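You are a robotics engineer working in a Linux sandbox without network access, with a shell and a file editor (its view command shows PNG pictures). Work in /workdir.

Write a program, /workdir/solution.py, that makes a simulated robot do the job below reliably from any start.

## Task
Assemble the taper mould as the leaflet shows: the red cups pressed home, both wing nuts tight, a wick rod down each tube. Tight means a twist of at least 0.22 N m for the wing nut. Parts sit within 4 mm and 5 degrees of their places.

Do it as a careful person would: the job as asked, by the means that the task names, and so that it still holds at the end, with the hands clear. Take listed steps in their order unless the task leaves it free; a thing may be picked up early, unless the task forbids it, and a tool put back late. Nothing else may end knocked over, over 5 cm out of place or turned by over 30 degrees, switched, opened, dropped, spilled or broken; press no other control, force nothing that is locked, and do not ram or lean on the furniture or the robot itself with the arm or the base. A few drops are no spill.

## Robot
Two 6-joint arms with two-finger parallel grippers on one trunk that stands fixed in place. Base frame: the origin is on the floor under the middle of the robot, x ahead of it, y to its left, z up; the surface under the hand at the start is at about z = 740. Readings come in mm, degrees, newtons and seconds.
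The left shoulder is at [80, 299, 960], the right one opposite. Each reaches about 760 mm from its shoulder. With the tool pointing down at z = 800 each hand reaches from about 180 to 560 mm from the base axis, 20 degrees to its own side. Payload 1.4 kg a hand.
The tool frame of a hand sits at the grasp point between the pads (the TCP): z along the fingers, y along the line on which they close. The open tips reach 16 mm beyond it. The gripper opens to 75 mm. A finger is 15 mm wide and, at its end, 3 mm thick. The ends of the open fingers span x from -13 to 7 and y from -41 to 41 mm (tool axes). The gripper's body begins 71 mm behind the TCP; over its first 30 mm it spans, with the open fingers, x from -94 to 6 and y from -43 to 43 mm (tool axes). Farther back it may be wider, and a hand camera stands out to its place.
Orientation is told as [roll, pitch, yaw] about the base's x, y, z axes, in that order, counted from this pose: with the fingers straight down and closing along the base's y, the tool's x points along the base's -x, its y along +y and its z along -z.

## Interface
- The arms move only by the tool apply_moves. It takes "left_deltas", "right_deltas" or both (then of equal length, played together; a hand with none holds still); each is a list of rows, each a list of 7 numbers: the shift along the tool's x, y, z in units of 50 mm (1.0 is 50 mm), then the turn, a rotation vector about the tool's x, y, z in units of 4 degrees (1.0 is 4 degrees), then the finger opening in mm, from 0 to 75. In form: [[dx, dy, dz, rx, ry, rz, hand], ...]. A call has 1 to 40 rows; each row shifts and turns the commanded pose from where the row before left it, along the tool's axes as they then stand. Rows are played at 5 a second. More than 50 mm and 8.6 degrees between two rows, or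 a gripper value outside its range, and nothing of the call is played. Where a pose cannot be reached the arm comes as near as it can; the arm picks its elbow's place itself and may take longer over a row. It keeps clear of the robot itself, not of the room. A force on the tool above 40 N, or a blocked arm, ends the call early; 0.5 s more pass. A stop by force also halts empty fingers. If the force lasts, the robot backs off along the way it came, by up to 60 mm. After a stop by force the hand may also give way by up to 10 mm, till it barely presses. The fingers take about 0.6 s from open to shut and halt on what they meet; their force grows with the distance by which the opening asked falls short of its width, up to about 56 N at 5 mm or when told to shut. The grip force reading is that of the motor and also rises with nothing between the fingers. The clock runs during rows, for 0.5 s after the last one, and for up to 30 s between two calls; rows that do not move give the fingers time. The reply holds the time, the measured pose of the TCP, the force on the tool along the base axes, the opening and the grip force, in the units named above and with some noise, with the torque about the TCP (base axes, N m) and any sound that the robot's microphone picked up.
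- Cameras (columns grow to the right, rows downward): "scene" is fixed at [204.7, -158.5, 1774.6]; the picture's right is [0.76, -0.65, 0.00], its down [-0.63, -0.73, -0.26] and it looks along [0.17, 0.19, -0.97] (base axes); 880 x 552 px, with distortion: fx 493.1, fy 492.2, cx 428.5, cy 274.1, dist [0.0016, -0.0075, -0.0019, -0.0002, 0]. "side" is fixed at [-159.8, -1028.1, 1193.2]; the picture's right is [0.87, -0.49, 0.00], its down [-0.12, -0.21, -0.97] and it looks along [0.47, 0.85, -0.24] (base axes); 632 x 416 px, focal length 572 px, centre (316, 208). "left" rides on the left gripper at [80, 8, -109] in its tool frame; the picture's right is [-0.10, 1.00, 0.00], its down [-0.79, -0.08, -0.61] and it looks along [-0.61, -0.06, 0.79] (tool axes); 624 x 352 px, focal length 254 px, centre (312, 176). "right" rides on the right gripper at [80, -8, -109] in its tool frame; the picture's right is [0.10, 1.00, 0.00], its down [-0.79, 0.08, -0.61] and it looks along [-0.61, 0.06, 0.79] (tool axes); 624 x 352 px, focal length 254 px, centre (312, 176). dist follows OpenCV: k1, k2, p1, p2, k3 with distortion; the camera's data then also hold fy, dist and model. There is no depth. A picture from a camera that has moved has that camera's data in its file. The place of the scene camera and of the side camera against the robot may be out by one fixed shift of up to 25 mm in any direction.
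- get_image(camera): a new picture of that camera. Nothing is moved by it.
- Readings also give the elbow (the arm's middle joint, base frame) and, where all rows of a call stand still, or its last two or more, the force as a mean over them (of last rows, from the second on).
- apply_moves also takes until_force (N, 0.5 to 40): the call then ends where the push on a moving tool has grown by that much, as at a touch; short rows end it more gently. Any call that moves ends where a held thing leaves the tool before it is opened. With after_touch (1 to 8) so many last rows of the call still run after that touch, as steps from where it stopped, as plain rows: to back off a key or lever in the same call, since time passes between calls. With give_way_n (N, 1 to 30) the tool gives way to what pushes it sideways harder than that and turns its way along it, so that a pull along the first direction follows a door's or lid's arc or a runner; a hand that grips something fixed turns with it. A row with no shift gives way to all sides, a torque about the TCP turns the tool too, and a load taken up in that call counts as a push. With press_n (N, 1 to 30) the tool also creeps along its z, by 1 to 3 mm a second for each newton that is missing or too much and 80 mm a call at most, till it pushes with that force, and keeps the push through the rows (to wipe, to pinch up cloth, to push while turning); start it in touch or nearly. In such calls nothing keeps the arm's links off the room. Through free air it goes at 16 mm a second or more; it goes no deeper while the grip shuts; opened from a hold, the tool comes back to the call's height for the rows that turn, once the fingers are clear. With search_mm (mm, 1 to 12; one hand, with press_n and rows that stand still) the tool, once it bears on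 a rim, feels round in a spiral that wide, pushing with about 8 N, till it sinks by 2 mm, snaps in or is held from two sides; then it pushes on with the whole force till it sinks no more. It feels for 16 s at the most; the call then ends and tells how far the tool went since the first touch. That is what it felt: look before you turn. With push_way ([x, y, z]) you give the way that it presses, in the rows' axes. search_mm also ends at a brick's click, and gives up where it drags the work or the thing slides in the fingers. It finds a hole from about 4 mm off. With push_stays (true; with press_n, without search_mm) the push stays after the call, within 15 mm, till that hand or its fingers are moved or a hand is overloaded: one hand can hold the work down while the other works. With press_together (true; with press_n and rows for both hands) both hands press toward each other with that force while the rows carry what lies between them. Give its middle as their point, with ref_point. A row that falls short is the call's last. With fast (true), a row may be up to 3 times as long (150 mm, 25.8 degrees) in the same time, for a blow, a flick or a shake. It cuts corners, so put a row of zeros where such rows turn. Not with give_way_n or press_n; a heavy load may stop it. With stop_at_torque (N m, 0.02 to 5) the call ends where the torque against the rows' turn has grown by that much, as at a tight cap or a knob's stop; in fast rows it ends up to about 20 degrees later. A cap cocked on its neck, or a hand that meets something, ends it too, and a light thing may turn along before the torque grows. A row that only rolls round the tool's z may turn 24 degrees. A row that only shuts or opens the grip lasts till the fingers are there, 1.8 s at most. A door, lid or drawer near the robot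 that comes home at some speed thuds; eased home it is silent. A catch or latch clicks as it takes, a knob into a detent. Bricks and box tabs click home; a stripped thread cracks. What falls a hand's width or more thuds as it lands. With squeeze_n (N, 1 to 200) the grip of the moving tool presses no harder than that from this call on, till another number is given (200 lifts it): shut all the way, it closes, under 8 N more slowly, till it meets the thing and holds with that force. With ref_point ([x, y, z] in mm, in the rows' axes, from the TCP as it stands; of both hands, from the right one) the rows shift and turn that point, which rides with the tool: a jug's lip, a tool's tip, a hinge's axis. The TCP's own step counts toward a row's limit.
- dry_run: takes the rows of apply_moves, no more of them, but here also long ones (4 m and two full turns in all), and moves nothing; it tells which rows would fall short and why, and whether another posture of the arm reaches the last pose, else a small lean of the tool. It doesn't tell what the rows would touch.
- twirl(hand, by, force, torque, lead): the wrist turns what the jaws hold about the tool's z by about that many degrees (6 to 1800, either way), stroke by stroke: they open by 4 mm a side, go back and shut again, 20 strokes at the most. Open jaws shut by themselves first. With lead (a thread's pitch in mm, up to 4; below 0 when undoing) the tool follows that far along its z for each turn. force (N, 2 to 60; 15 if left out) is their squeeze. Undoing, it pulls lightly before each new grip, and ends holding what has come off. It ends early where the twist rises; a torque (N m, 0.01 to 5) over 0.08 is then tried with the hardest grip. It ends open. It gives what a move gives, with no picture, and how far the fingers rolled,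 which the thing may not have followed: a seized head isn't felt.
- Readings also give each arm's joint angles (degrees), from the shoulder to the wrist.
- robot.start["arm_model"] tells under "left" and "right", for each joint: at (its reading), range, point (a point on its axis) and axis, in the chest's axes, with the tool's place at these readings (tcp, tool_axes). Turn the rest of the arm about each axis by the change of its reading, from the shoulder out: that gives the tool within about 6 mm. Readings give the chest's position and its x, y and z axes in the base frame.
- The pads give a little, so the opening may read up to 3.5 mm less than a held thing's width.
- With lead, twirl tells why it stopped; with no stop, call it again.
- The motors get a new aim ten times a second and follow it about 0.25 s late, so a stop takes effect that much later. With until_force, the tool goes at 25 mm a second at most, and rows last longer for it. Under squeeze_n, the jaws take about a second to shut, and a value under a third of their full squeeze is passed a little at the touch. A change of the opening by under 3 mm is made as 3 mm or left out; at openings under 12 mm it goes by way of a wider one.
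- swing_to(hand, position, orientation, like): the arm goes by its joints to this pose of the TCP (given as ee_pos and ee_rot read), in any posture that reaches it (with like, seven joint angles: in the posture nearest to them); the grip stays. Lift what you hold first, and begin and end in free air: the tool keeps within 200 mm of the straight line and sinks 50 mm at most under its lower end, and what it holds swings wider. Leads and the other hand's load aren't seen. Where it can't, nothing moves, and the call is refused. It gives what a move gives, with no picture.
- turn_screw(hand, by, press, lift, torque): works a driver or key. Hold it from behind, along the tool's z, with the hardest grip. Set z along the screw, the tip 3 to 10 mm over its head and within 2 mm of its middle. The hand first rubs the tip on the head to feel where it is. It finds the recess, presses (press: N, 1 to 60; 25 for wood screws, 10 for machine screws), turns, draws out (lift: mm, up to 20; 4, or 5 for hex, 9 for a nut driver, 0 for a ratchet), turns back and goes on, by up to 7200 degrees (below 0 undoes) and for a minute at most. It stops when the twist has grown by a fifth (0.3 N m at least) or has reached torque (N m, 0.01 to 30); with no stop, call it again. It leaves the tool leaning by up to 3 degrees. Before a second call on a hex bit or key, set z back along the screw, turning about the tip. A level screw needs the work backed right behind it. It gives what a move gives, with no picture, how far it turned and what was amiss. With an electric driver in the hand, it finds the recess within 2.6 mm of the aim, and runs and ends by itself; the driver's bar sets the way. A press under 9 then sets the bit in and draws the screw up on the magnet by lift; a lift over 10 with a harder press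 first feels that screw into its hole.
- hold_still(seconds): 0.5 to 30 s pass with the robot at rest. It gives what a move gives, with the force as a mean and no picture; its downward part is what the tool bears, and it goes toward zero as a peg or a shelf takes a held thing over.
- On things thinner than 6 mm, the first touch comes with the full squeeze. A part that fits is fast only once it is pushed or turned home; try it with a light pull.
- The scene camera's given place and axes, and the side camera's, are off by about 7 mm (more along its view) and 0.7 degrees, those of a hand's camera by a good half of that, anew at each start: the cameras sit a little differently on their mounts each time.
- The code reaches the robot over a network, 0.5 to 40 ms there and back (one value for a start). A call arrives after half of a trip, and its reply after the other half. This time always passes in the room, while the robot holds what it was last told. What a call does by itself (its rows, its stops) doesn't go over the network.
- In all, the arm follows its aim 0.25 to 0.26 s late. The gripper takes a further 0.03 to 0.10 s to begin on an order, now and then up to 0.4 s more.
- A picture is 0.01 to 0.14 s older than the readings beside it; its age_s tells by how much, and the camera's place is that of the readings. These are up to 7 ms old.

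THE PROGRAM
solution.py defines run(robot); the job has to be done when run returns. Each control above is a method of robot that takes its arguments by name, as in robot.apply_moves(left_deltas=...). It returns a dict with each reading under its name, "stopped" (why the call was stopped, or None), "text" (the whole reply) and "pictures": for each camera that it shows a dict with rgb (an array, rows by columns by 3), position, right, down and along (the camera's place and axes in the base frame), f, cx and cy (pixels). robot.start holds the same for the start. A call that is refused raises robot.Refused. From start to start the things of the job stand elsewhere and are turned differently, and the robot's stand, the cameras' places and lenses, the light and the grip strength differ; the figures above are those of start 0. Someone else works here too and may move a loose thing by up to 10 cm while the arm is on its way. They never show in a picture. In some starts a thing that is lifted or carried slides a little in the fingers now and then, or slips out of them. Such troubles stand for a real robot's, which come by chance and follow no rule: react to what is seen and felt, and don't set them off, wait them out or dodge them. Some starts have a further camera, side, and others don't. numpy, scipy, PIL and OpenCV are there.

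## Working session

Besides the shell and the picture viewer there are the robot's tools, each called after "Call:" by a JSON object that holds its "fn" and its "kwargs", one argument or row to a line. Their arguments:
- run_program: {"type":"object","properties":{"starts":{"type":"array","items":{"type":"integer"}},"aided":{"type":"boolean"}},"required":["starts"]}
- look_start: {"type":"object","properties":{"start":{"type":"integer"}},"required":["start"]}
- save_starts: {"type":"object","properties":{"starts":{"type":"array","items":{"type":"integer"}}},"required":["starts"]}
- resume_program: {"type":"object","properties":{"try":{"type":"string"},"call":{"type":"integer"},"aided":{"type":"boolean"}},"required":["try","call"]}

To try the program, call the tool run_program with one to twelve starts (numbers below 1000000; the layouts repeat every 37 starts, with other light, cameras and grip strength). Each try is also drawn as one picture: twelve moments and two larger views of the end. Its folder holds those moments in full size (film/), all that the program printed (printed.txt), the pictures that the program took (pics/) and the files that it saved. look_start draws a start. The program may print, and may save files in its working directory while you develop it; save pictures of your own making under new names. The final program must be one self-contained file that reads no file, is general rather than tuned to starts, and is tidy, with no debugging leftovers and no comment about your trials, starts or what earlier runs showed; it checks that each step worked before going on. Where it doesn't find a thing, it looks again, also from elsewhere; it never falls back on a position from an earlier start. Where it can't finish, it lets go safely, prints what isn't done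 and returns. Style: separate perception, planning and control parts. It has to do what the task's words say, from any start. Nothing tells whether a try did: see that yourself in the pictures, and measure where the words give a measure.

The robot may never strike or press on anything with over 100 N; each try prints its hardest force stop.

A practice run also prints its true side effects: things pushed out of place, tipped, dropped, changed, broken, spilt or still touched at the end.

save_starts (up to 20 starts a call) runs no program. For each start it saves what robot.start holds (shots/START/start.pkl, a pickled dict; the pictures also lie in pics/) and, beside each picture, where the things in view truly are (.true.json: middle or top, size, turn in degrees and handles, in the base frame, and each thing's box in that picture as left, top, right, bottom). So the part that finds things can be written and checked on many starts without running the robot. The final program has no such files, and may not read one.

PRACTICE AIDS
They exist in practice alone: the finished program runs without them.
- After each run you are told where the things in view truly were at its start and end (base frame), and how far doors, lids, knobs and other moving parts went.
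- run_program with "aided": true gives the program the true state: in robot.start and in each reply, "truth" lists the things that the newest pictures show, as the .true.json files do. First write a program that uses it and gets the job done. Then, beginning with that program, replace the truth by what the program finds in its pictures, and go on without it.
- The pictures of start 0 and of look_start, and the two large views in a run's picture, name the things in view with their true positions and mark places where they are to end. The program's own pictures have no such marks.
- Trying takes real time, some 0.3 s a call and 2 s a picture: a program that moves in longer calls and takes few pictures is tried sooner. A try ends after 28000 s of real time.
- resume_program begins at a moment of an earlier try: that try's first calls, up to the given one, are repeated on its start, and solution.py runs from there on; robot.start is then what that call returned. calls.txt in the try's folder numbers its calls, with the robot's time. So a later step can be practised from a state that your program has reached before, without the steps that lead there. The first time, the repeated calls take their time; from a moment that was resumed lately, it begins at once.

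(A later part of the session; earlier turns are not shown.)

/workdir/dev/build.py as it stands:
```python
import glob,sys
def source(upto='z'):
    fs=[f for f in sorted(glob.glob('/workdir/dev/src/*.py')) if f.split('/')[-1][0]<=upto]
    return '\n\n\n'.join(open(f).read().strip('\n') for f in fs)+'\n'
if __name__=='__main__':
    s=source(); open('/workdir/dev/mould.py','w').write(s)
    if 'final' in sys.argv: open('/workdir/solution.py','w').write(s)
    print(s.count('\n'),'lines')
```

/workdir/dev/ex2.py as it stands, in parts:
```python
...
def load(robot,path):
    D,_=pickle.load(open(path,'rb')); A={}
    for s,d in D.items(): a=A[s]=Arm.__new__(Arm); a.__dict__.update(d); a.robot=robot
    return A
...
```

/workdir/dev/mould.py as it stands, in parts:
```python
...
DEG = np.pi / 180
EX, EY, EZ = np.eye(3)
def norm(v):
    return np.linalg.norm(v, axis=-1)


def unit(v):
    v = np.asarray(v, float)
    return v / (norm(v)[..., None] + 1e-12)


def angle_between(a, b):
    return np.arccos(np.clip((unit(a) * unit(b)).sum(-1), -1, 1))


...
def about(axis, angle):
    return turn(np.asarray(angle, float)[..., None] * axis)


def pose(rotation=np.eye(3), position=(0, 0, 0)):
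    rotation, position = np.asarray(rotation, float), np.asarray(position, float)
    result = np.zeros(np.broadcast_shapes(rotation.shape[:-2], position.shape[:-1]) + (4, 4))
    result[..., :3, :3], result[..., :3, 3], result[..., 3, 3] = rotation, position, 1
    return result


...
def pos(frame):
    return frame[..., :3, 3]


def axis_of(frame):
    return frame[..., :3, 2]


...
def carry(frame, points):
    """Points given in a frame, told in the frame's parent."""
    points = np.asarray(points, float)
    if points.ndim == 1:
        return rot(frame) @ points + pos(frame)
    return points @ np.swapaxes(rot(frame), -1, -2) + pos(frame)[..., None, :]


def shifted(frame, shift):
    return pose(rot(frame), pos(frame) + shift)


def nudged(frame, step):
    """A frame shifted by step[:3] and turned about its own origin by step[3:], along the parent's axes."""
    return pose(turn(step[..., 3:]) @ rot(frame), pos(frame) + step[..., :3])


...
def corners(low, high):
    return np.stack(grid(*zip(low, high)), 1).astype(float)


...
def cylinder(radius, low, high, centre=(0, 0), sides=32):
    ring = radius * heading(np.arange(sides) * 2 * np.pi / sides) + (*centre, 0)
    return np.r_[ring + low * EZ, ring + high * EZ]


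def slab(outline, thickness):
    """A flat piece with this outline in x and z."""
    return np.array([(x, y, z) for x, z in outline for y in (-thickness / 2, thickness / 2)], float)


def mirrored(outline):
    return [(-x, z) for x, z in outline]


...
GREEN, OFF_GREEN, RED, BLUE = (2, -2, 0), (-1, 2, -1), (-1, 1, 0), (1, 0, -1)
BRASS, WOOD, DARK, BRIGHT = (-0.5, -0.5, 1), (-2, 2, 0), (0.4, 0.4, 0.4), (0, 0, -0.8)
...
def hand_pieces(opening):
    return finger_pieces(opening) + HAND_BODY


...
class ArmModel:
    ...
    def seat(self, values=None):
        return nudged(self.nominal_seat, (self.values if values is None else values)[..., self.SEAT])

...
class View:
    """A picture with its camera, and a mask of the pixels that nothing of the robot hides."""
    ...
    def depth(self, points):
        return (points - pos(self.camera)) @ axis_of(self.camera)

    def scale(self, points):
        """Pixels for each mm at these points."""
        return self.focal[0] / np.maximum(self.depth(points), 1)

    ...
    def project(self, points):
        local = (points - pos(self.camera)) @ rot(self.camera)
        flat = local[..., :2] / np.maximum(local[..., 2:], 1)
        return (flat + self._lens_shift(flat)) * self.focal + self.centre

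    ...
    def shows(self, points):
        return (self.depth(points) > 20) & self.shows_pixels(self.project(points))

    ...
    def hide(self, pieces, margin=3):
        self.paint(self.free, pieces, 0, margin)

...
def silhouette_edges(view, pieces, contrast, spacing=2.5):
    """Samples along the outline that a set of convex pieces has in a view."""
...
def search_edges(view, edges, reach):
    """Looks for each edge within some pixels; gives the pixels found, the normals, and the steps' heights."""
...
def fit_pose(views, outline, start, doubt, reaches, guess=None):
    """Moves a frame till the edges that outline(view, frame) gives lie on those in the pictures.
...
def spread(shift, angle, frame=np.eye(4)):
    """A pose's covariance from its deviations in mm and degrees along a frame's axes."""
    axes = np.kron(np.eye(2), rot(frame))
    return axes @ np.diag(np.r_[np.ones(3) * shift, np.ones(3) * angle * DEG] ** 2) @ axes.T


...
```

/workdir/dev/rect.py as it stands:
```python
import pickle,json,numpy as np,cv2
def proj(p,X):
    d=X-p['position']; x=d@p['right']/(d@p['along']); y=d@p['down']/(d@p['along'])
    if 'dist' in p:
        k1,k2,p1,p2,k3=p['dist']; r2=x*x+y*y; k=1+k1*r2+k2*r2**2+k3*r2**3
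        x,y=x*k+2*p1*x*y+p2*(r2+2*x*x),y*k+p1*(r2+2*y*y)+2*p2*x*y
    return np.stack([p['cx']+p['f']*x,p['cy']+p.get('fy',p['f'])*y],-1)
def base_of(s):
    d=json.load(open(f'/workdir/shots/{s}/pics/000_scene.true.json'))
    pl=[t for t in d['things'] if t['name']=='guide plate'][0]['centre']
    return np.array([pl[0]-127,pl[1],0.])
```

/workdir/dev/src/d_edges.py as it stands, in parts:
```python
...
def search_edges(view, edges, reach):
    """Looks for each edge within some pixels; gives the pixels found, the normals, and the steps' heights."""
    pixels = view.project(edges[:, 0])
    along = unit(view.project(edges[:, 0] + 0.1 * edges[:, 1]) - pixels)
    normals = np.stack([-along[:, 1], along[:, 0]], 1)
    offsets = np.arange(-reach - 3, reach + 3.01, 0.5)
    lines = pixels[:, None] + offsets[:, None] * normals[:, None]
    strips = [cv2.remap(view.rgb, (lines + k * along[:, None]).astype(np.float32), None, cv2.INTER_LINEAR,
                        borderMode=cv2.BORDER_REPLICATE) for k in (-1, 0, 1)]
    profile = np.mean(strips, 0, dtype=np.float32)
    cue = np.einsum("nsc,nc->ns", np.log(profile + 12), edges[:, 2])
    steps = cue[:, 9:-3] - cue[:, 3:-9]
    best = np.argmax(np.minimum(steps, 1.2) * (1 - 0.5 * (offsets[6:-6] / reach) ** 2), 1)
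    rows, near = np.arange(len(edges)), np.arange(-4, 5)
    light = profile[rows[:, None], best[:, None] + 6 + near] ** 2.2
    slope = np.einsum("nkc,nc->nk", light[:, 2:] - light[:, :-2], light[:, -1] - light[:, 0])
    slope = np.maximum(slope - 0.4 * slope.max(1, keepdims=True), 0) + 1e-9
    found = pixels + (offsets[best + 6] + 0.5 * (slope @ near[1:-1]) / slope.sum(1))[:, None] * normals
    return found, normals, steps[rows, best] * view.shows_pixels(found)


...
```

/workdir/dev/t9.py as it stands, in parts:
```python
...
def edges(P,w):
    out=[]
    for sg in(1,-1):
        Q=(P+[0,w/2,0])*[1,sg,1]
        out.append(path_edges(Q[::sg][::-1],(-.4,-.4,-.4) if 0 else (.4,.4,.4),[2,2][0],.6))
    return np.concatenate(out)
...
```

Call:
{"fn": "run_program", "kwargs": {
  "starts": [10,21,25],
  "aided": true
}}

```text
start 10: the program crashed; ended at 104 s after 73 calls; force stops 1, the hardest at 40 N; side effects: tip cup0 is still touched; picture: runs/010_start10/film.png
truly, at the start (base frame, mm): mould tube middle [316.0, 139.0, 794.0], turned -107.0 degrees; wick rod middle [364.0, -289.0, 810.0], turned -90.0 degrees; mould tube middle [420.0, 390.0, 794.0], turned 165.0 degrees; wick rod middle [434.0, -290.0, 810.0], turned -90.0 degrees; mould tube middle [327.0, 198.0, 794.0], turned -40.0 degrees; wick rod middle [504.0, -290.0, 810.0], turned -90.0 degrees; mould tube middle [467.0, 391.0, 794.0], turned -138.0 degrees; wick rod middle [576.0, -290.0, 810.0], turned -90.0 degrees; guide plate middle [587.0, 30.0, 771.0], turned -90.0 degrees; tip cup middle [326.0, 260.0, 768.0], turned -70.0 degrees; tip cup middle [371.0, -63.0, 768.0], turned -24.0 degrees; tip cup middle [616.0, 292.0, 768.0], turned -66.0 degrees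; tip cup middle [363.0, 81.0, 768.0], turned -9.0 degrees; wing nut middle [435.0, -241.0, 760.0], turned 135.0 degrees; wing nut middle [504.0, -230.0, 760.0], turned 17.0 degrees; mould base middle [460.0, 30.0, 812.0], turned -90.0 degrees
truly, at the end (base frame, mm): mould tube middle [316.0, 139.0, 794.0], turned -107.0 degrees; wick rod middle [364.0, -289.0, 810.0], turned -90.0 degrees; mould tube middle [420.0, 390.0, 794.0], turned 165.0 degrees; wick rod middle [434.0, -290.0, 810.0], turned -90.0 degrees; mould tube middle [327.0, 198.0, 794.0], turned -40.0 degrees; wick rod middle [504.0, -290.0, 810.0], turned -90.0 degrees; mould tube middle [467.0, 391.0, 794.0], turned -138.0 degrees; wick rod middle [576.0, -290.0, 810.0], turned -90.0 degrees; guide plate middle [587.0, 30.0, 771.0], turned -90.0 degrees; tip cup middle [328.0, 259.0, 908.0], turned -70.0 degrees; tip cup middle [371.0, -63.0, 768.0], turned -24.0 degrees; tip cup middle [616.0, 292.0, 768.0], turned -66.0 degrees; tip cup middle [460.0, 108.0, 782.0], turned 1.0 degrees; wing nut middle [435.0, -241.0, 760.0], turned 135.0 degrees; wing nut middle [504.0, -230.0, 760.0], turned 17.0 degrees; mould base middle [460.0, 30.0, 812.0], turned -90.0 degrees
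65.0, 57.1, 90.2, -0.9]
left_elbow: [273.0, 193.9, 1109.0]
right_ee_pos: [117.0, -512.1, 1018.8]
right_ee_rot: [0.2, -10.4, -75.5]
right_wrist_force: [0.5, 0.3, -0.1]
right_mean force: [0.23, -0.35, 0.17]
right_moment: [0.01, 0.02, 0.04]
right_gripper_width: 75.0
right_finger_force: 0.0
right_joint angles: [-75.1, -10.6, 0.0, 104.4, 75.8, 89.9, 0.4]
right_elbow: [53.0, -272.2, 1219.8]
left joints allow a turn about the tool's z of: [120.0, -120.0]
chest position: [-0.4, -0.1, 960.1]
chest axes: [[1.0, 0.0, 0.0005], [0.0, 1.0, 0.0], [-0.0005, 0.0, 1.0]]
heard: snap
88 open tcp [  1.13  76.98 792.39] err [ 2.32 -1.61 -7.19] [0.11 0.29 0.  ] F [-0.8 -0.2  0.2] M [-0.01 -0.02  0.01] w 41.0 g 0.0 stopped in row 1 (left hand): the force on the tool passed its limit at 40 N (the readings are from after the stop); the commanded pose is now the measured one 
90 left tcp [  0.83  77.66 923.25] err [ 2.02 -0.93 -6.33] [-0.65 -1.07  0.16] F [-2.2  1.3 -0.3] M [-0.03 -0.06  0.03] w 51.9 g 0.0  
(array([  0.,  78., 782.]), 1.0, 0)
100 pre tcp [-136.23  229.73  784.47] err [-0.26 -0.59 -0.53] [ 0.05  0.31 -0.04] F [-0.8  1.  -0.6] M [ 0.01 -0.01  0.02] w 51.9 g 0.1  
101 shut tcp [-134.59  229.99  785.35] err [ 1.39 -0.33  0.35] [ 0.28 -0.03 -0.07] F [-0.7 -1.   0.7] M [-0.02 -0.01 -0.02] w 19.8 g 54.6  
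104 lifted tcp [-134.52  230.05  925.75]  F [ 0.   0.7 -0.2] M [ 0.02 -0.03  0.02] w 19.8 g 54.8  
(array([-132.,  229.,  908.]), -70.0, 1) [-133.83  229.94  908.37]
Traceback (most recent call last):
  File "solution.py", line 58, in run
    {(460,30):cuptube,(410,30):platerod,(410,-70):nuts}[int(b[0]),int(b[1])](robot)
    ~~~~~~~~~~~~~~~~~~~~~~~~~~~~~~~~~~~~~~~~~~~~~~~~~~~~~~~~~~~~~~~~~~~~~~~~^^^^^^^
  File "solution.py", line 20, in cuptube
    go(a,shifted(P,[0,0,130]),line=False); go(a,shifted(P,[0,0,d+5]),15); look(a,'above')
    ~~^^^^^^^^^^^^^^^^^^^^^^^^^^^^^^^^^^^
  File "/workdir/dev/ex2.py", line 11, in go
    if st<3 or (q<JOINT_LOW).any() or (q>JOINT_HIGH).any(): raise RuntimeError(f'unreachable {pos(T)} {st} {q/DEG}')
                                                            ^^^^^^^^^^^^^^^^^^^^^^^^^^^^^^^^^^^^^^^^^^^^^^^^^^^^^^^^
RuntimeError: unreachable [ -0.49  26.31 929.35] -9.770676881336954 [-32.44  66.41 -90.54  21.32   0.2   -0.93]

start 21: the program crashed; ended at 42 s after 19 calls; force stops 0; side effects: none; picture: runs/010_start21/film.png
truly, at the start (base frame, mm): mould tube middle [307.0, 32.0, 794.0], turned -78.0 degrees; wick rod middle [314.0, -290.0, 810.0], turned -90.0 degrees; mould tube middle [302.0, 103.0, 794.0], turned 42.0 degrees; wick rod middle [384.0, -291.0, 810.0], turned -90.0 degrees; mould tube middle [350.0, 403.0, 794.0], turned 107.0 degrees; wick rod middle [454.0, -290.0, 810.0], turned -90.0 degrees; mould tube middle [471.0, 233.0, 794.0], turned 96.0 degrees; wick rod middle [526.0, -290.0, 810.0], turned -90.0 degrees; guide plate middle [537.0, 30.0, 771.0], turned -90.0 degrees; tip cup middle [310.0, 187.0, 768.0], turned 26.0 degrees; tip cup middle [472.0, 374.0, 768.0], turned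 51.0 degrees; tip cup middle [568.0, 440.0, 756.0], turned 0.0 degrees; tip cup middle [571.0, 347.0, 768.0], turned 150.0 degrees; wing nut middle [306.0, -217.0, 760.0], turned 176.0 degrees; wing nut middle [364.0, -210.0, 760.0], turned 123.0 degrees; mould base middle [410.0, 30.0, 812.0], turned -90.0 degrees
truly, at the end (base frame, mm): mould tube middle [307.0, 32.0, 794.0], turned -78.0 degrees; wick rod middle [314.0, -290.0, 810.0], turned -90.0 degrees; mould tube middle [302.0, 103.0, 794.0], turned 42.0 degrees; wick rod middle [384.0, -291.0, 810.0], turned -90.0 degrees; mould tube middle [350.0, 403.0, 794.0], turned 107.0 degrees; wick rod middle [454.0, -290.0, 810.0], turned -90.0 degrees; mould tube middle [471.0, 233.0, 794.0], turned 96.0 degrees; wick rod middle [526.0, -290.0, 810.0], turned -90.0 degrees; guide plate middle [537.0, 30.0, 771.0], turned -90.0 degrees; tip cup middle [310.0, 187.0, 768.0], turned 26.0 degrees; tip cup middle [472.0, 374.0, 768.0], turned 51.0 degrees; tip cup middle [568.0, 440.0, 756.0], turned 0.0 degrees; tip cup middle [571.0, 347.0, 768.0], turned 150.0 degrees; wing nut middle [306.0, -217.0, 760.0], turned 176.0 degrees; wing nut middle [364.0, -210.0, 760.0], turned 123.0 degrees
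Traceback (most recent call last):
  File "solution.py", line 58, in run
    {(460,30):cuptube,(410,30):platerod,(410,-70):nuts}[int(b[0]),int(b[1])](robot)
    ~~~~~~~~~~~~~~~~~~~~~~~~~~~~~~~~~~~~~~~~~~~~~~~~~~~~~~~~~~~~~~~~~~~~~~~~^^^^^^^
  File "solution.py", line 35, in platerod
    pick(robot,a,T,62); print(things(robot,'plate','right')); go(a,T,10); a.settle(T,tolerance=1.5,tries=2); look(a,'pre'); a.rest(1,0); rep(a,'shut',T)
    ~~~~^^^^^^^^^^^^^^
  File "solution.py", line 5, in pick
    go(a,shifted(T,[0,0,935-T[2,3]]),opening=op,line=False); look(a,'over'); go(a,shifted(T,[0,0,h]),20); look(a,'hover')
    ~~^^^^^^^^^^^^^^^^^^^^^^^^^^^^^^^^^^^^^^^^^^^^^^^^^^^^^
  File "/workdir/dev/ex2.py", line 11, in go
    if st<3 or (q<JOINT_LOW).any() or (q>JOINT_HIGH).any(): raise RuntimeError(f'unreachable {pos(T)} {st} {q/DEG}')
                                                            ^^^^^^^^^^^^^^^^^^^^^^^^^^^^^^^^^^^^^^^^^^^^^^^^^^^^^^^^
RuntimeError: unreachable [127.   0. 935.] -78.45594376610313 [ 34.5   67.96 -89.83  13.85  12.83  53.89]

start 25: the program ran to its end; ended at 148 s after 88 calls; force stops 1, the hardest at 40 N; side effects: none; picture: runs/010_start25/film.png
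truly, at the start (base frame, mm): mould tube middle [299.0, 108.0, 794.0], turned -61.0 degrees; wick rod middle [314.0, -390.0, 810.0], turned -90.0 degrees; mould tube middle [446.0, 152.0, 794.0], turned 117.0 degrees; wick rod middle [384.0, -391.0, 810.0], turned -90.0 degrees; mould tube middle [219.0, 115.0, 752.0], turned 90.0 degrees; wick rod middle [454.0, -390.0, 810.0], turned -90.0 degrees; mould tube middle [546.0, 273.0, 794.0], turned 169.0 degrees; wick rod middle [526.0, -390.0, 810.0], turned -90.0 degrees; guide plate middle [537.0, -70.0, 771.0], turned -90.0 degrees; tip cup middle [316.0, 17.0, 768.0], turned -139.0 degrees; tip cup middle [319.0, -129.0, 768.0], turned 148.0 degrees; tip cup middle [228.0, -4.0, 756.0], turned -88.0 degrees; tip cup middle [383.0, 151.0, 768.0], turned 145.0 degrees; wing nut middle [358.0, -327.0, 760.0], turned -179.0 degrees; wing nut middle [428.0, -319.0, 760.0], turned -70.0 degrees; mould base middle [410.0, -70.0, 812.0], turned -90.0 degrees
truly, at the end (base frame, mm): mould tube middle [299.0, 108.0, 794.0], turned -61.0 degrees; wick rod middle [314.0, -391.0, 810.0], turned -35.0 degrees; mould tube middle [446.0, 152.0, 794.0], turned 117.0 degrees; wick rod middle [384.0, -391.0, 810.0], turned -66.0 degrees; mould tube middle [219.0, 115.0, 752.0], turned 90.0 degrees; wick rod middle [456.0, -391.0, 810.0], turned -91.0 degrees; mould tube middle [546.0, 273.0, 794.0], turned 169.0 degrees; wick rod middle [525.0, -391.0, 810.0], turned -90.0 degrees; guide plate middle [537.0, -70.0, 771.0], turned -90.0 degrees; tip cup middle [316.0, 17.0, 768.0], turned -139.0 degrees; tip cup middle [319.0, -129.0, 768.0], turned 148.0 degrees; tip cup middle [228.0, -4.0, 756.0], turned -88.0 degrees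; tip cup middle [383.0, 151.0, 768.0], turned 145.0 degrees; wing nut middle [358.0, -327.0, 760.0], turned -179.0 degrees; wing nut middle [428.0, -319.0, 760.0], turned -70.0 degrees; green work board middle [420.0, -70.0, 769.0], turned -90.0 degrees
STOP stopped in row 8 (right hand): the force on the tool passed its limit at 40 N (the readings are from after the stop); the commanded pose is now the measured one [ 0.1 -0.6 -0.5]
```

```bash
cd /workdir; grep -v '^\(left\|right\|chest\)' runs/010_start10/printed.txt | cut -c1-330 | head -50
```

```text
54 pre tcp [-98.08  52.86 784.81] err [ 0.52  0.66 -0.19] [-0.07 -0.09  0.25] F [ 0.3  0.5 -0.1] M [-0.01  0.01  0.  ] w 52.0 g 0.1  
55 shut tcp [-98.08  51.86 785.58] err [ 0.51 -0.35  0.58] [-0.2  -0.06  0.2 ] F [0.2 0.1 0.9] M [ 0.01 -0.02  0.04] w 19.8 g 56.0  
57 lifted tcp [-97.63  53.62 923.7 ]  F [ 0.4 -0.5 -1.1] M [-0.01  0.    0.03] w 19.8 g 56.5  
(array([-97.,  51., 906.]), -10.0, 0) [-96.65  52.67 906.1 ]
71 settled [ 0.02  1.95 -1.19] tcp [ -1.07  80.4  811.39] err [ 0.12  1.81 11.81] [0.23 0.18 0.23] F [0.4 0.7 0.4] M [-0.03  0.    0.01] w 19.8 g 55.5  
73 dz 9 tcp [ -2.25  78.47 809.3 ] err [-1.06 -0.12  9.72] [0.07 0.12 0.04] F [-0.3 -0.5 -0.3] M [ 0.   -0.01  0.  ] w 19.8 g 55.9  
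74 dz 5 tcp [ -1.22  79.75 805.  ] err [-0.03  1.16  5.42] [-0.07 -0.15  0.04] F [ 0.2 -0.7  0.2] M [0.02 0.02 0.02] w 29.4 g 56.5  
76 dz 1 tcp [ -0.75  78.27 801.85] err [ 0.44 -0.32  2.27] [-0.06  0.02 -0.1 ] F [-1.3  0.4 -0.8] M [-0.01  0.01  0.03] w 30.9 g 56.1  
77 dz -4 tcp [ -0.82  78.39 801.16] err [ 0.37 -0.2   1.58] [-0.05  0.01 -0.04] F [-1.8 -0.5 -0.3] M [-0.01  0.04  0.04] w 30.9 g 56.2  
78 dz -10 tcp [ -0.44  78.62 800.35] err [0.75 0.03 0.77] [-0.08 -0.05 -0.02] F [ 1.  -1.6  2.2] M [-0.03 -0.04  0.03] w 30.9 g 56.2  
(array([  0.,  78., 783.]), 1.0, 0)
80 press 8 tcp [ -0.37  78.33 799.49] err [ 0.82 -0.26 -0.09] [-0.1  -0.09 -0.04] F [0.5 0.3 7.1] M [ 0.01  0.01 -0.02] w 30.9 g 56.5  
(array([  0.,  78., 783.]), 1.0, 0)
83 press 15 tcp [ -0.25  78.7  797.93] err [ 0.94  0.11 -1.66] [-0.1  -0.04  0.07] F [ 0.1 -0.7 13.8] M [-0.01  0.01  0.02] w 30.9 g 56.2  
(array([  0.,  78., 783.]), 1.0, 0)
85 press 22 tcp [ -0.44  77.87 796.5 ] err [ 0.75 -0.72 -3.08] [-0.1  -0.05 -0.07] F [-3.   1.4 19.7] M [-0.02  0.04 -0.04] w 30.9 g 56.0  
(array([  0.,  78., 783.]), 1.0, 0)
87 press 30 tcp [  0.03  79.49 792.97] err [ 1.22  0.9  -6.62] [0.17 0.57 0.13] F [-6.   3.1 26.9] M [-0.24 -0.2   0.03] w 30.9 g 56.5  ['heard: snap']
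(array([  0.,  78., 782.]), 1.0, 0)
int angles: [26.6, 55.5, 0.0, 65.0, 57.1, 90.2, -0.9]
heard: snap
88 open tcp [  1.13  76.98 792.39] err [ 2.32 -1.61 -7.19] [0.11 0.29 0.  ] F [-0.8 -0.2  0.2] M [-0.01 -0.02  0.01] w 41.0 g 0.0 stopped in row 1 (left hand): the force on the tool passed its limit at 40 N (the readings are from after the stop); the commanded pose is now the measured one 
90 left tcp [  0.83  77.66 923.25] err [ 2.02 -0.93 -6.33] [-0.65 -1.07  0.16] F [-2.2  1.3 -0.3] M [-0.03 -0.06  0.03] w 51.9 g 0.0  
(array([  0.,  78., 782.]), 1.0, 0)
100 pre tcp [-136.23  229.73  784.47] err [-0.26 -0.59 -0.53] [ 0.05  0.31 -0.04] F [-0.8  1.  -0.6] M [ 0.01 -0.01  0.02] w 51.9 g 0.1  
101 shut tcp [-134.59  229.99  785.35] err [ 1.39 -0.33  0.35] [ 0.28 -0.03 -0.07] F [-0.7 -1.   0.7] M [-0.02 -0.01 -0.02] w 19.8 g 54.6  
104 lifted tcp [-134.52  230.05  925.75]  F [ 0.   0.7 -0.2] M [ 0.02 -0.03  0.02] w 19.8 g 54.8  
(array([-132.,  229.,  908.]), -70.0, 1) [-133.83  229.94  908.37]
Traceback (most recent call last):
  File "solution.py", line 58, in run
    {(460,30):cuptube,(410,30):platerod,(410,-70):nuts}[int(b[0]),int(b[1])](robot)
    ~~~~~~~~~~~~~~~~~~~~~~~~~~~~~~~~~~~~~~~~~~~~~~~~~~~~~~~~~~~~~~~~~~~~~~~~^^^^^^^
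  File "solution.py", line 20, in cuptube
    go(a,shifted(P,[0,0,130]),line=False); go(a,shifted(P,[0,0,d+5]),15); look(a,'above')
    ~~^^^^^^^^^^^^^^^^^^^^^^^^^^^^^^^^^^^
  File "/workdir/dev/ex2.py", line 11, in go
    if st<3 or (q<JOINT_LOW).any() or (q>JOINT_HIGH).any(): raise RuntimeError(f'unreachable {pos(T)} {st} {q/DEG}')
                                                            ^^^^^^^^^^^^^^^^^^^^^^^^^^^^^^^^^^^^^^^^^^^^^^^^^^^^^^^^
RuntimeError: unreachable [ -0.49  26.31 929.35] -9.770676881336954 [-32.44  66.41 -90.54  21.32   0.2   -0.93]
```

View /workdir/runs/010_start10/film.png

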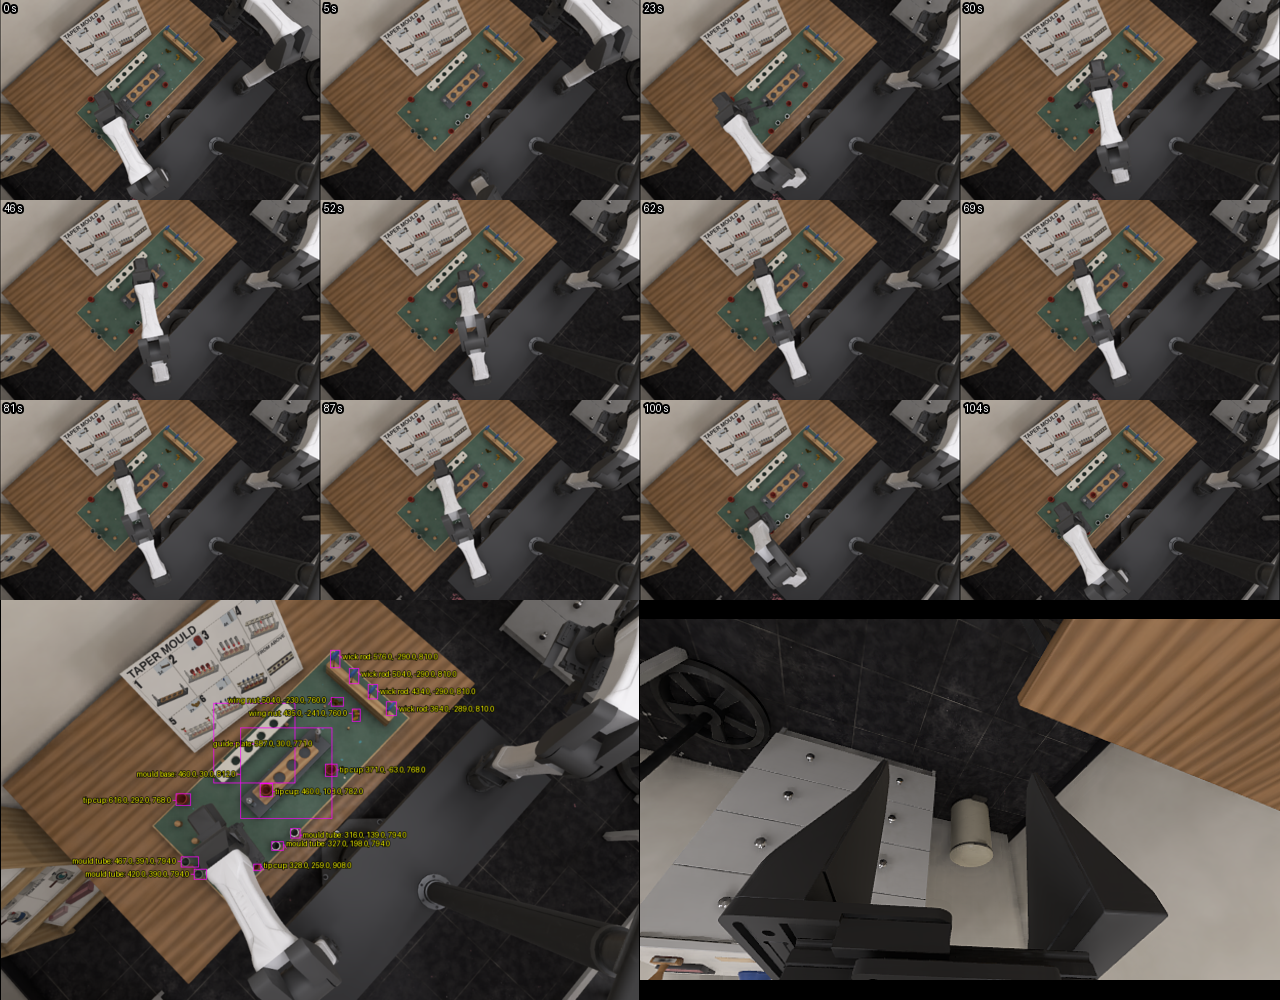

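```bash
cd /workdir
cat > tmp/v.py <<'E'
import sys;sys.path.insert(0,'/workdir/dev')
import pickle
from mould import *
D,V=pickle.load(open('runs/010_start25/state.pkl','rb'))
ims=[]
for v in V:
    if v.tag!='nut': continue
    c=min((t[0] for t in v.truth),key=lambda c:norm(c-pos(v.tool))); u=v.project(c); h=27*v.scale(c); n=130
    M=np.array([[h/n,0,u[0]-h],[0,h/n,u[1]-h]]); im=cv2.warpAffine((255*(v.rgb/255)**.7).astype('u1'),M,(2*n,2*n),flags=cv2.INTER_LANCZOS4|cv2.WARP_INVERSE_MAP); ims.append(im); print(v.located,v.fit.found,v.fit.sought,round(v.depth(c)),end=' | ')
D,V=pickle.load(open('runs/010_start10/state.pkl','rb'))
V=[v for v in V if v.tag!='cal']; print([(v.tag,v.located,v.fit.found,v.fit.sought) for v in V])
for v in V[1:]: ims.append(cv2.resize((255*(v.rgb[10:230,200:420]/255)**.7).astype('u1'),(260,260),interpolation=cv2.INTER_CUBIC))
while len(ims)%6: ims.append(ims[0]*0)
cv2.imwrite('/workdir/tmp/f.png',np.vstack([np.hstack(ims[i:i+6]) for i in range(0,len(ims),6)])[...,::-1])
E
python3 tmp/v.py
```

```text
True 173 212 178 | True 63 95 176 | True 64 111 173 | True 80 113 175 | True 151 188 175 | True 148 214 176 | True 100 131 177 | True 102 123 200 | True 104 131 172 | True 57 93 176 | True 110 134 174 | True 81 135 175 | [('over', np.True_, 277, 342), ('hover', np.True_, 217, 249), ('pre', np.True_, 140, 161), ('held', np.True_, 208, 286), ('above', np.True_, 230, 285), ('settled', np.True_, 223, 271), ('in', np.True_, 200, 248), ('open', np.True_, 184, 228), ('after', np.True_, 311, 405)]
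```

View /workdir/tmp/f.png

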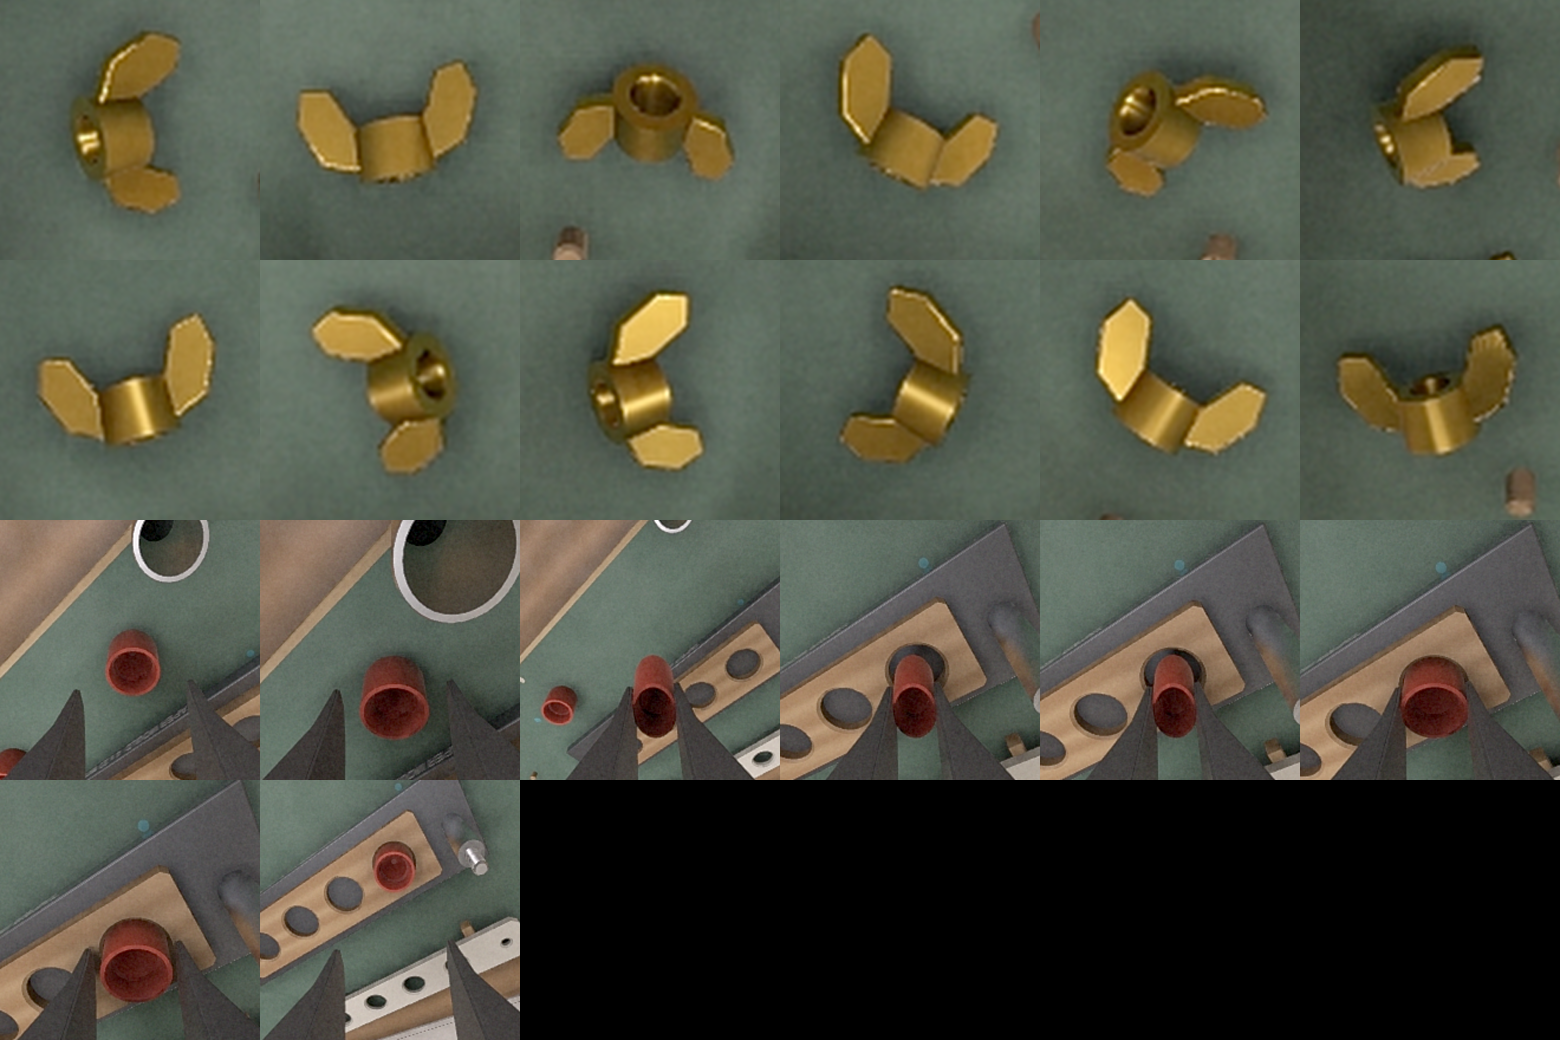

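```bash
cd /workdir; cat > dev/t11.py <<'E'
import sys;sys.path.insert(0,'/workdir/dev')
import pickle
from mould import *
from scipy.optimize import least_squares
np.set_printoptions(precision=2,suppress=True,linewidth=200)
def sdist(v,pieces,q):
    d=[]
    for p in pieces:
        u=v.project(p); o=cv2.convexHull(u.astype('f4'),clockwise=True,returnPoints=False)[:,0]; f=u[np.r_[o,o[0]]]; w=unit(np.diff(f,axis=0)); off=q[:,None]-f[:-1]
        d.append((off[...,1]*w[:,0]-off[...,0]*w[:,1]).max(1))
    return np.min(d,0)
def shapefit(objs,mk,x0,sig,col,out,half):
    x=np.r_[x0,np.zeros(6*len(objs))]; n=len(x0)
    for reach in(5,4,3,3,2):
        D=[]
        for i,(F,V) in enumerate(objs):
            Fi=nudged(F,x[n+6*i:n+6*i+6])
            for v in V:
                e=silhouette_edges(v,[carry(Fi,p) for p in mk(x[:n])],col,1.2); q,nn,st=search_edges(v,e,reach); D.append((i,v,q[st>.2]))
        def f(x):
            P=mk(x[:n]); R=[]
            for i,v,q in D:
                r=sdist(v,[carry(nudged(objs[i][0],x[n+6*i:n+6*i+6]),p) for p in P],q); R.append(r)
            R=np.concatenate(R)/.5; return np.r_[np.sign(R)*np.sqrt(2*np.log1p(R**2/2)),(x[:n]-x0)/sig,x[n:]/np.tile([3,3,3,.2,.2,.2],len(objs))]
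        s=least_squares(f,x,x_scale=np.r_[np.ones(n),np.tile([1,1,1,.05,.05,.05],len(objs))],max_nfev=10,diff_step=1e-4); x=s.x; print(reach,np.median(abs(s.fun))*.5,x[:n])
    ims=[]
    for i,(F,V) in enumerate(objs):
        Fi=nudged(F,x[n+6*i:n+6*i+6]); print(pos(Fi),axis_of(Fi),angle_between(axis_of(Fi),EZ)/DEG,np.concatenate([carry(Fi,p) for p in mk(x[:n])])[:,2].min())
        for v in V:
            u=v.project(pos(Fi)); h=half*v.scale(pos(Fi)); m=130
            M=np.array([[h/m,0,u[0]-h],[0,h/m,u[1]-h]]); im=cv2.warpAffine((255*(v.rgb/255)**.7).astype('u1'),M,(2*m,2*m),flags=cv2.INTER_LANCZOS4|cv2.WARP_INVERSE_MAP)
            for w in (v.project(silhouette_edges(v,[carry(Fi,p) for p in mk(x[:n])],col,1.2)[:,0])-u+h)*m/h: cv2.circle(im,(int(w[0]*8),int(w[1]*8)),8,(255,0,0),-1,cv2.LINE_AA,3)
            ims.append(im)
    while len(ims)%6: ims.append(ims[0]*0)
    return np.vstack([np.hstack(ims[i:i+6]) for i in range(0,min(12,len(ims)),6)])
D,V=pickle.load(open('/workdir/runs/010_start25/state.pkl','rb')); V=[v for v in V if v.tag=='nut']
def nut(x): W=x[3:].reshape(-1,2); return [cylinder(x[0],-x[1]/2,x[1]/2,sides=24),slab(W,x[2]),slab(mirrored(W),x[2])]
x0=np.r_[7.7,10,3,np.array([(7.5,-4),(15,0),(19,8),(19,15),(12,14),(7.5,6)]).ravel()]
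objs=[]
for Vs in(V[:6],V[6:]):
    c,yaw,t=min(Vs[0].truth,key=lambda t:norm(t[0]-pos(Vs[0].tool))); best=None
    for k in(0,180):
        R=about(EZ,(yaw+k)*DEG)@about(EX,119*DEG); F=pose(R,c-R@[0,0,5.5])
        f=fit_pose(Vs,lambda v,F:silhouette_edges(v,[carry(F,p) for p in nut(x0)],BRASS),F,spread(2,8),(6,4,3)); print(k,f.found,f.sought)
        if best is None or f.found>best.found: best=f
    objs.append((best.frame,Vs))
a=shapefit(objs,nut,x0,2.,BRASS,0,27)
# flag
import vis0
from rect import base_of
g,L=pickle.load(open('/workdir/tmp/loc4.pkl','rb')); objs=[]
def flag(x): return [slab([(x[0],-7),(x[0],x[1]),(x[2],x[3])]+mirrored([(x[0],-7),(x[0],x[1]),(x[2],x[3])]),x[4]),slab([(x[5],-7),(x[6],x[7]),(-x[6],x[7]),(-x[5],-7)],x[8])]
x0=np.array([15,1.5,9,7,6,9,5,-12,6.])
for s in(0,1,2):
  for X in(-26,44):
    c=np.array([X,-320,860.]); Vs=[]
    for ss,side,r,v0 in L:
        if ss!=s or side!='right' or v0.n_in<.6*v0.n_all: continue
        v=View(r['pic']); v.camera=pickle.load(open('/workdir/tmp/models4.pkl','rb'))[s,side].seat(); v.hide(hand_pieces(75),4); v.camera=pose(v0.R,v0.t-base_of(s))
        if v.shows(c+corners((-6,-18,-14),(6,18,9))).all(): Vs.append(v)
    Vs=sorted(Vs,key=lambda v:v.depth(c))[:4]
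    if len(Vs)>2: objs.append((pose(about(EZ,90*DEG),c),Vs))
b=shapefit(objs,flag,x0,2.,BLUE,0,24)
cv2.imwrite('/workdir/tmp/f.png',np.vstack([a,b])[...,::-1])
E
python3 dev/t11.py
```

```text
0 248 352
180 53 351
0 264 377
180 46 339
5 0.30219649898695033 [ 8.04 10.57  2.12  7.21 -3.58 14.84  0.14 18.35  8.33 16.92 14.98 11.54 13.84  7.66  6.36]
4 0.32627664358064257 [ 8.17 10.56  1.94  7.44 -3.32 14.79 -0.01 18.38  8.57 16.62 14.9  11.49 13.83  7.6   6.19]
3 0.31484001654971727 [ 8.19 10.52  1.68  7.29 -3.52 15.05  0.35 18.37  8.58 16.66 14.8  11.59 13.94  7.46  5.96]
3 0.30917163578277995 [ 8.19 10.52  1.56  7.29 -3.5  14.99  0.24 18.4   8.56 16.65 14.8  11.57 13.91  7.61  6.27]
2 0.27305982697024944 [ 8.2  10.42  1.36  7.21 -3.39 14.95  0.23 18.38  8.59 16.58 14.76 11.58 13.83  7.61  5.99]
[ -51.92 -260.55  762.14] [-0.01  0.91 -0.41] 114.02589506764568 752.5258382785549
[  21.65 -247.49  762.61] [-0.84 -0.3  -0.46] 117.19161403098113 752.9322399947118
5 0.18133266077393143 [ 14.94   4.52   9.18  10.59   5.32  10.51   4.54 -13.95   5.17]
4 0.16827675988300228 [ 14.92   4.59   9.14  10.66   5.33  10.6    4.87 -14.21   4.95]
3 0.1646483490371366 [ 14.92   4.56   9.15  10.63   5.35  10.68   4.84 -14.28   4.95]
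3 0.1681080666316216 [ 14.92   4.57   9.14  10.64   5.34  10.67   4.81 -14.28   4.95]
2 0.16715871817879965 [ 14.92   4.56   9.15  10.64   5.35  10.69   4.84 -14.29   4.93]
[ -26.22 -320.93  856.67] [-0.   -0.01  1.  ] 0.5052271482328461 842.3278580767602
[  43.94 -319.25  856.32] [0.   0.02 1.  ] 1.0326782054253765 841.9309526077988
[ -25.68 -320.98  856.05] [ 0.02 -0.    1.  ] 0.890129606743817 841.719162779408
[  44.27 -319.18  856.32] [0.01 0.01 1.  ] 1.0452156350798096 841.9322429456831
[  43.83 -319.19  856.57] [0. 0. 1.] 0.23463021484702629 842.2598780082453
```

View /workdir/tmp/f.png

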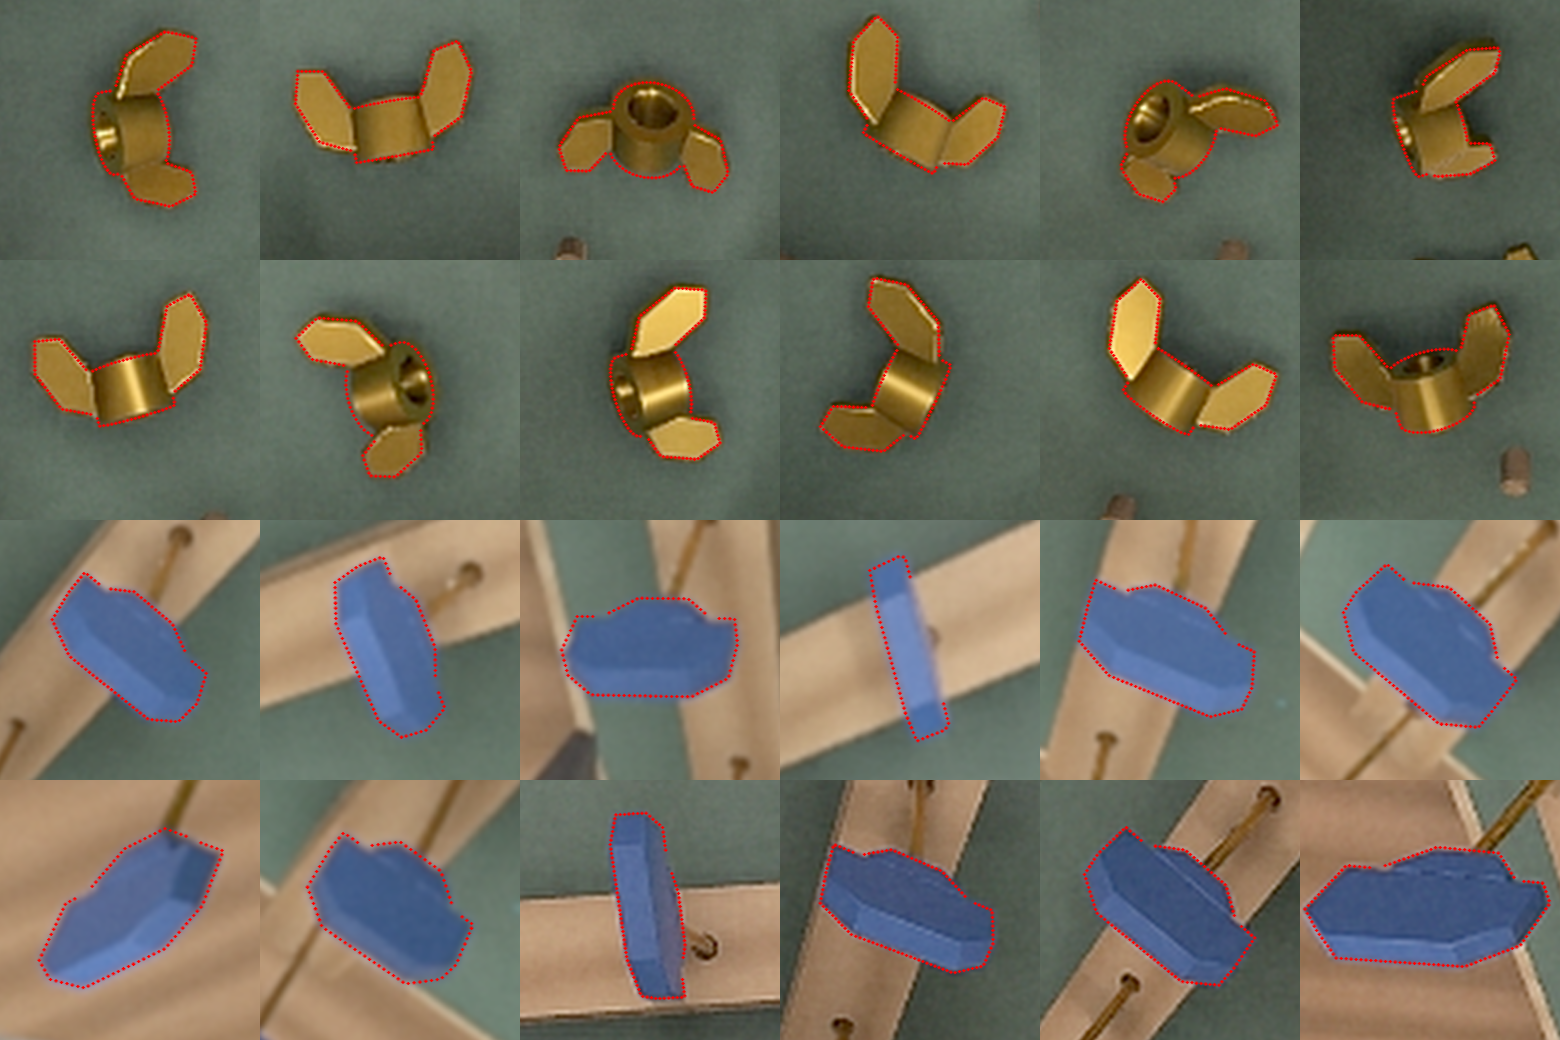

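```bash
cd /workdir; python3 - <<'E'
p='/workdir/dev/src/d_edges.py'; s=open(p).read()
s=s.replace("""    slope = np.einsum("nkc,nc->nk", light[:, 2:] - light[:, :-2], light[:, -1] - light[:, 0])
""","""    inside, outside = light[:, 0], light[:, -1]
    own_share = (outside * inside).sum(1) / ((inside * inside).sum(1) + 1e-6)
    by_colour = abs(edges[:, 2].sum(1)) < 1e-6
    change = outside - inside * np.where(by_colour, own_share, 1)[:, None]
    slope = np.einsum("nkc,nc->nk", light[:, 2:] - light[:, :-2], change)
""")
open(p,'w').write(s)
E
python3 dev/build.py; python3 dev/t11.py | grep -v '^[543] '
```

```text
852 lines
0 241 347
180 53 348
0 246 374
180 55 336
2 0.2862564859460347 [ 8.36 10.54  0.48  9.63 -2.79 15.31 -0.29 19.42  8.95 17.19 16.   11.02 15.43  6.03  6.16]
[ -51.79 -261.2   761.97] [-0.02  0.89 -0.46] 117.48018444085906 752.1270577842969
[  22.44 -247.27  761.79] [-0.83 -0.3  -0.47] 117.94425428316904 751.9423339249174
2 0.17507974553713262 [ 14.87   4.62   8.95  10.65   5.46  10.63   4.87 -14.35   5.03]
[ -26.03 -320.95  856.39] [-0. -0.  1.] 0.36511100453622564 842.0063271707121
[  43.91 -319.2   856.36] [-0.    0.01  1.  ] 0.7098362735428345 841.9528029584625
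[ -25.62 -320.98  856.02] [ 0.02 -0.01  1.  ] 1.332647325308101 841.5579337910891
[  44.3  -319.2   856.34] [0.01 0.01 1.  ] 1.0823142951010343 841.9019537992133
[  43.86 -319.17  856.52] [-0.    0.01  1.  ] 0.638254521750848 842.1122951640457
```

```bash
cd /workdir; python3 - <<'E'
s=open('dev/t11.py').read()
s=s.replace("r=sdist(v,[carry(nudged(objs[i][0],x[n+6*i:n+6*i+6]),p) for p in P],q); R.append(r)","r=sdist(v,[carry(nudged(objs[i][0],x[n+6*i:n+6*i+6]),p) for p in P],q); R.append(r)")
s=s.replace("for reach in(5,4,3,3,2):","for reach in(5,4,3,3,3):")
s=s.replace("            for v in V:\n                e=sil","            for v in V:\n                if reach<5: ff=fit_pose([v],lambda v,F:silhouette_edges(v,[carry(F,p) for p in mk(x[:n])],col,1.2),Fi,spread(.5,.01),(3,)); v.camera=shifted(v.camera,pos(Fi)-pos(ff.frame)); print((pos(Fi)-pos(ff.frame)).round(1),end='') if reach==4 else 0\n                e=sil")
s=s.replace("            ims.append(im)\n","            q,_,st=search_edges(v,silhouette_edges(v,[carry(Fi,p) for p in mk(x[:n])],col,1.2),3)\n            for w in (q-u+h)*m/h: cv2.circle(im,(int(w[0]*8),int(w[1]*8)),8,(0,255,255),-1,cv2.LINE_AA,3)\n            ims.append(im)\n")
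s=s[:s.index('# flag')]+"cv2.imwrite('/workdir/tmp/f.png',a[...,::-1])\n"
open('dev/t12.py','w').write(s)
E
python3 dev/t12.py | grep -v '^[5] '
```

```text
0 241 347
180 53 348
0 246 374
180 55 336
[ 0.1  0.1 -0.2][-0.1  0.1  0.1][-0.1  0.1  0. ][0.1 0.1 0.2][-0.  -0.2 -0.3][-0.1  0.1  0.2][ 0.1 -0.   0.1][-0.2 -0.2  0.1][ 0.   0.  -0.2][-0.1  0.   0. ][ 0.3 -0.  -0.2][-0.1  0.1  0. ]4 0.2907909635410345 [ 8.22 10.82  0.88  9.74 -2.87 15.12 -0.42 19.33  8.8  17.2  15.81 11.06 15.28  6.44  6.32]
3 0.2802636481918961 [ 8.24 10.81  0.77  9.57 -2.77 15.03 -0.51 19.35  8.78 17.16 15.88 11.   15.25  6.56  6.63]
3 0.27336586798942125 [ 8.27 10.77  0.98  9.87 -2.64 14.99 -0.4  19.32  8.83 17.11 15.83 11.14 15.32  6.58  6.79]
3 0.28445954514039135 [ 8.22 10.8   0.89  9.81 -2.67 14.93 -0.47 19.34  8.86 17.06 15.9  10.97 15.2   6.67  6.64]
[ -51.79 -261.04  761.83] [-0.02  0.89 -0.46] 117.47361163206955 752.0416425483706
[  22.37 -247.39  761.87] [-0.83 -0.3  -0.47] 117.91840734265462 752.0820700934523
```

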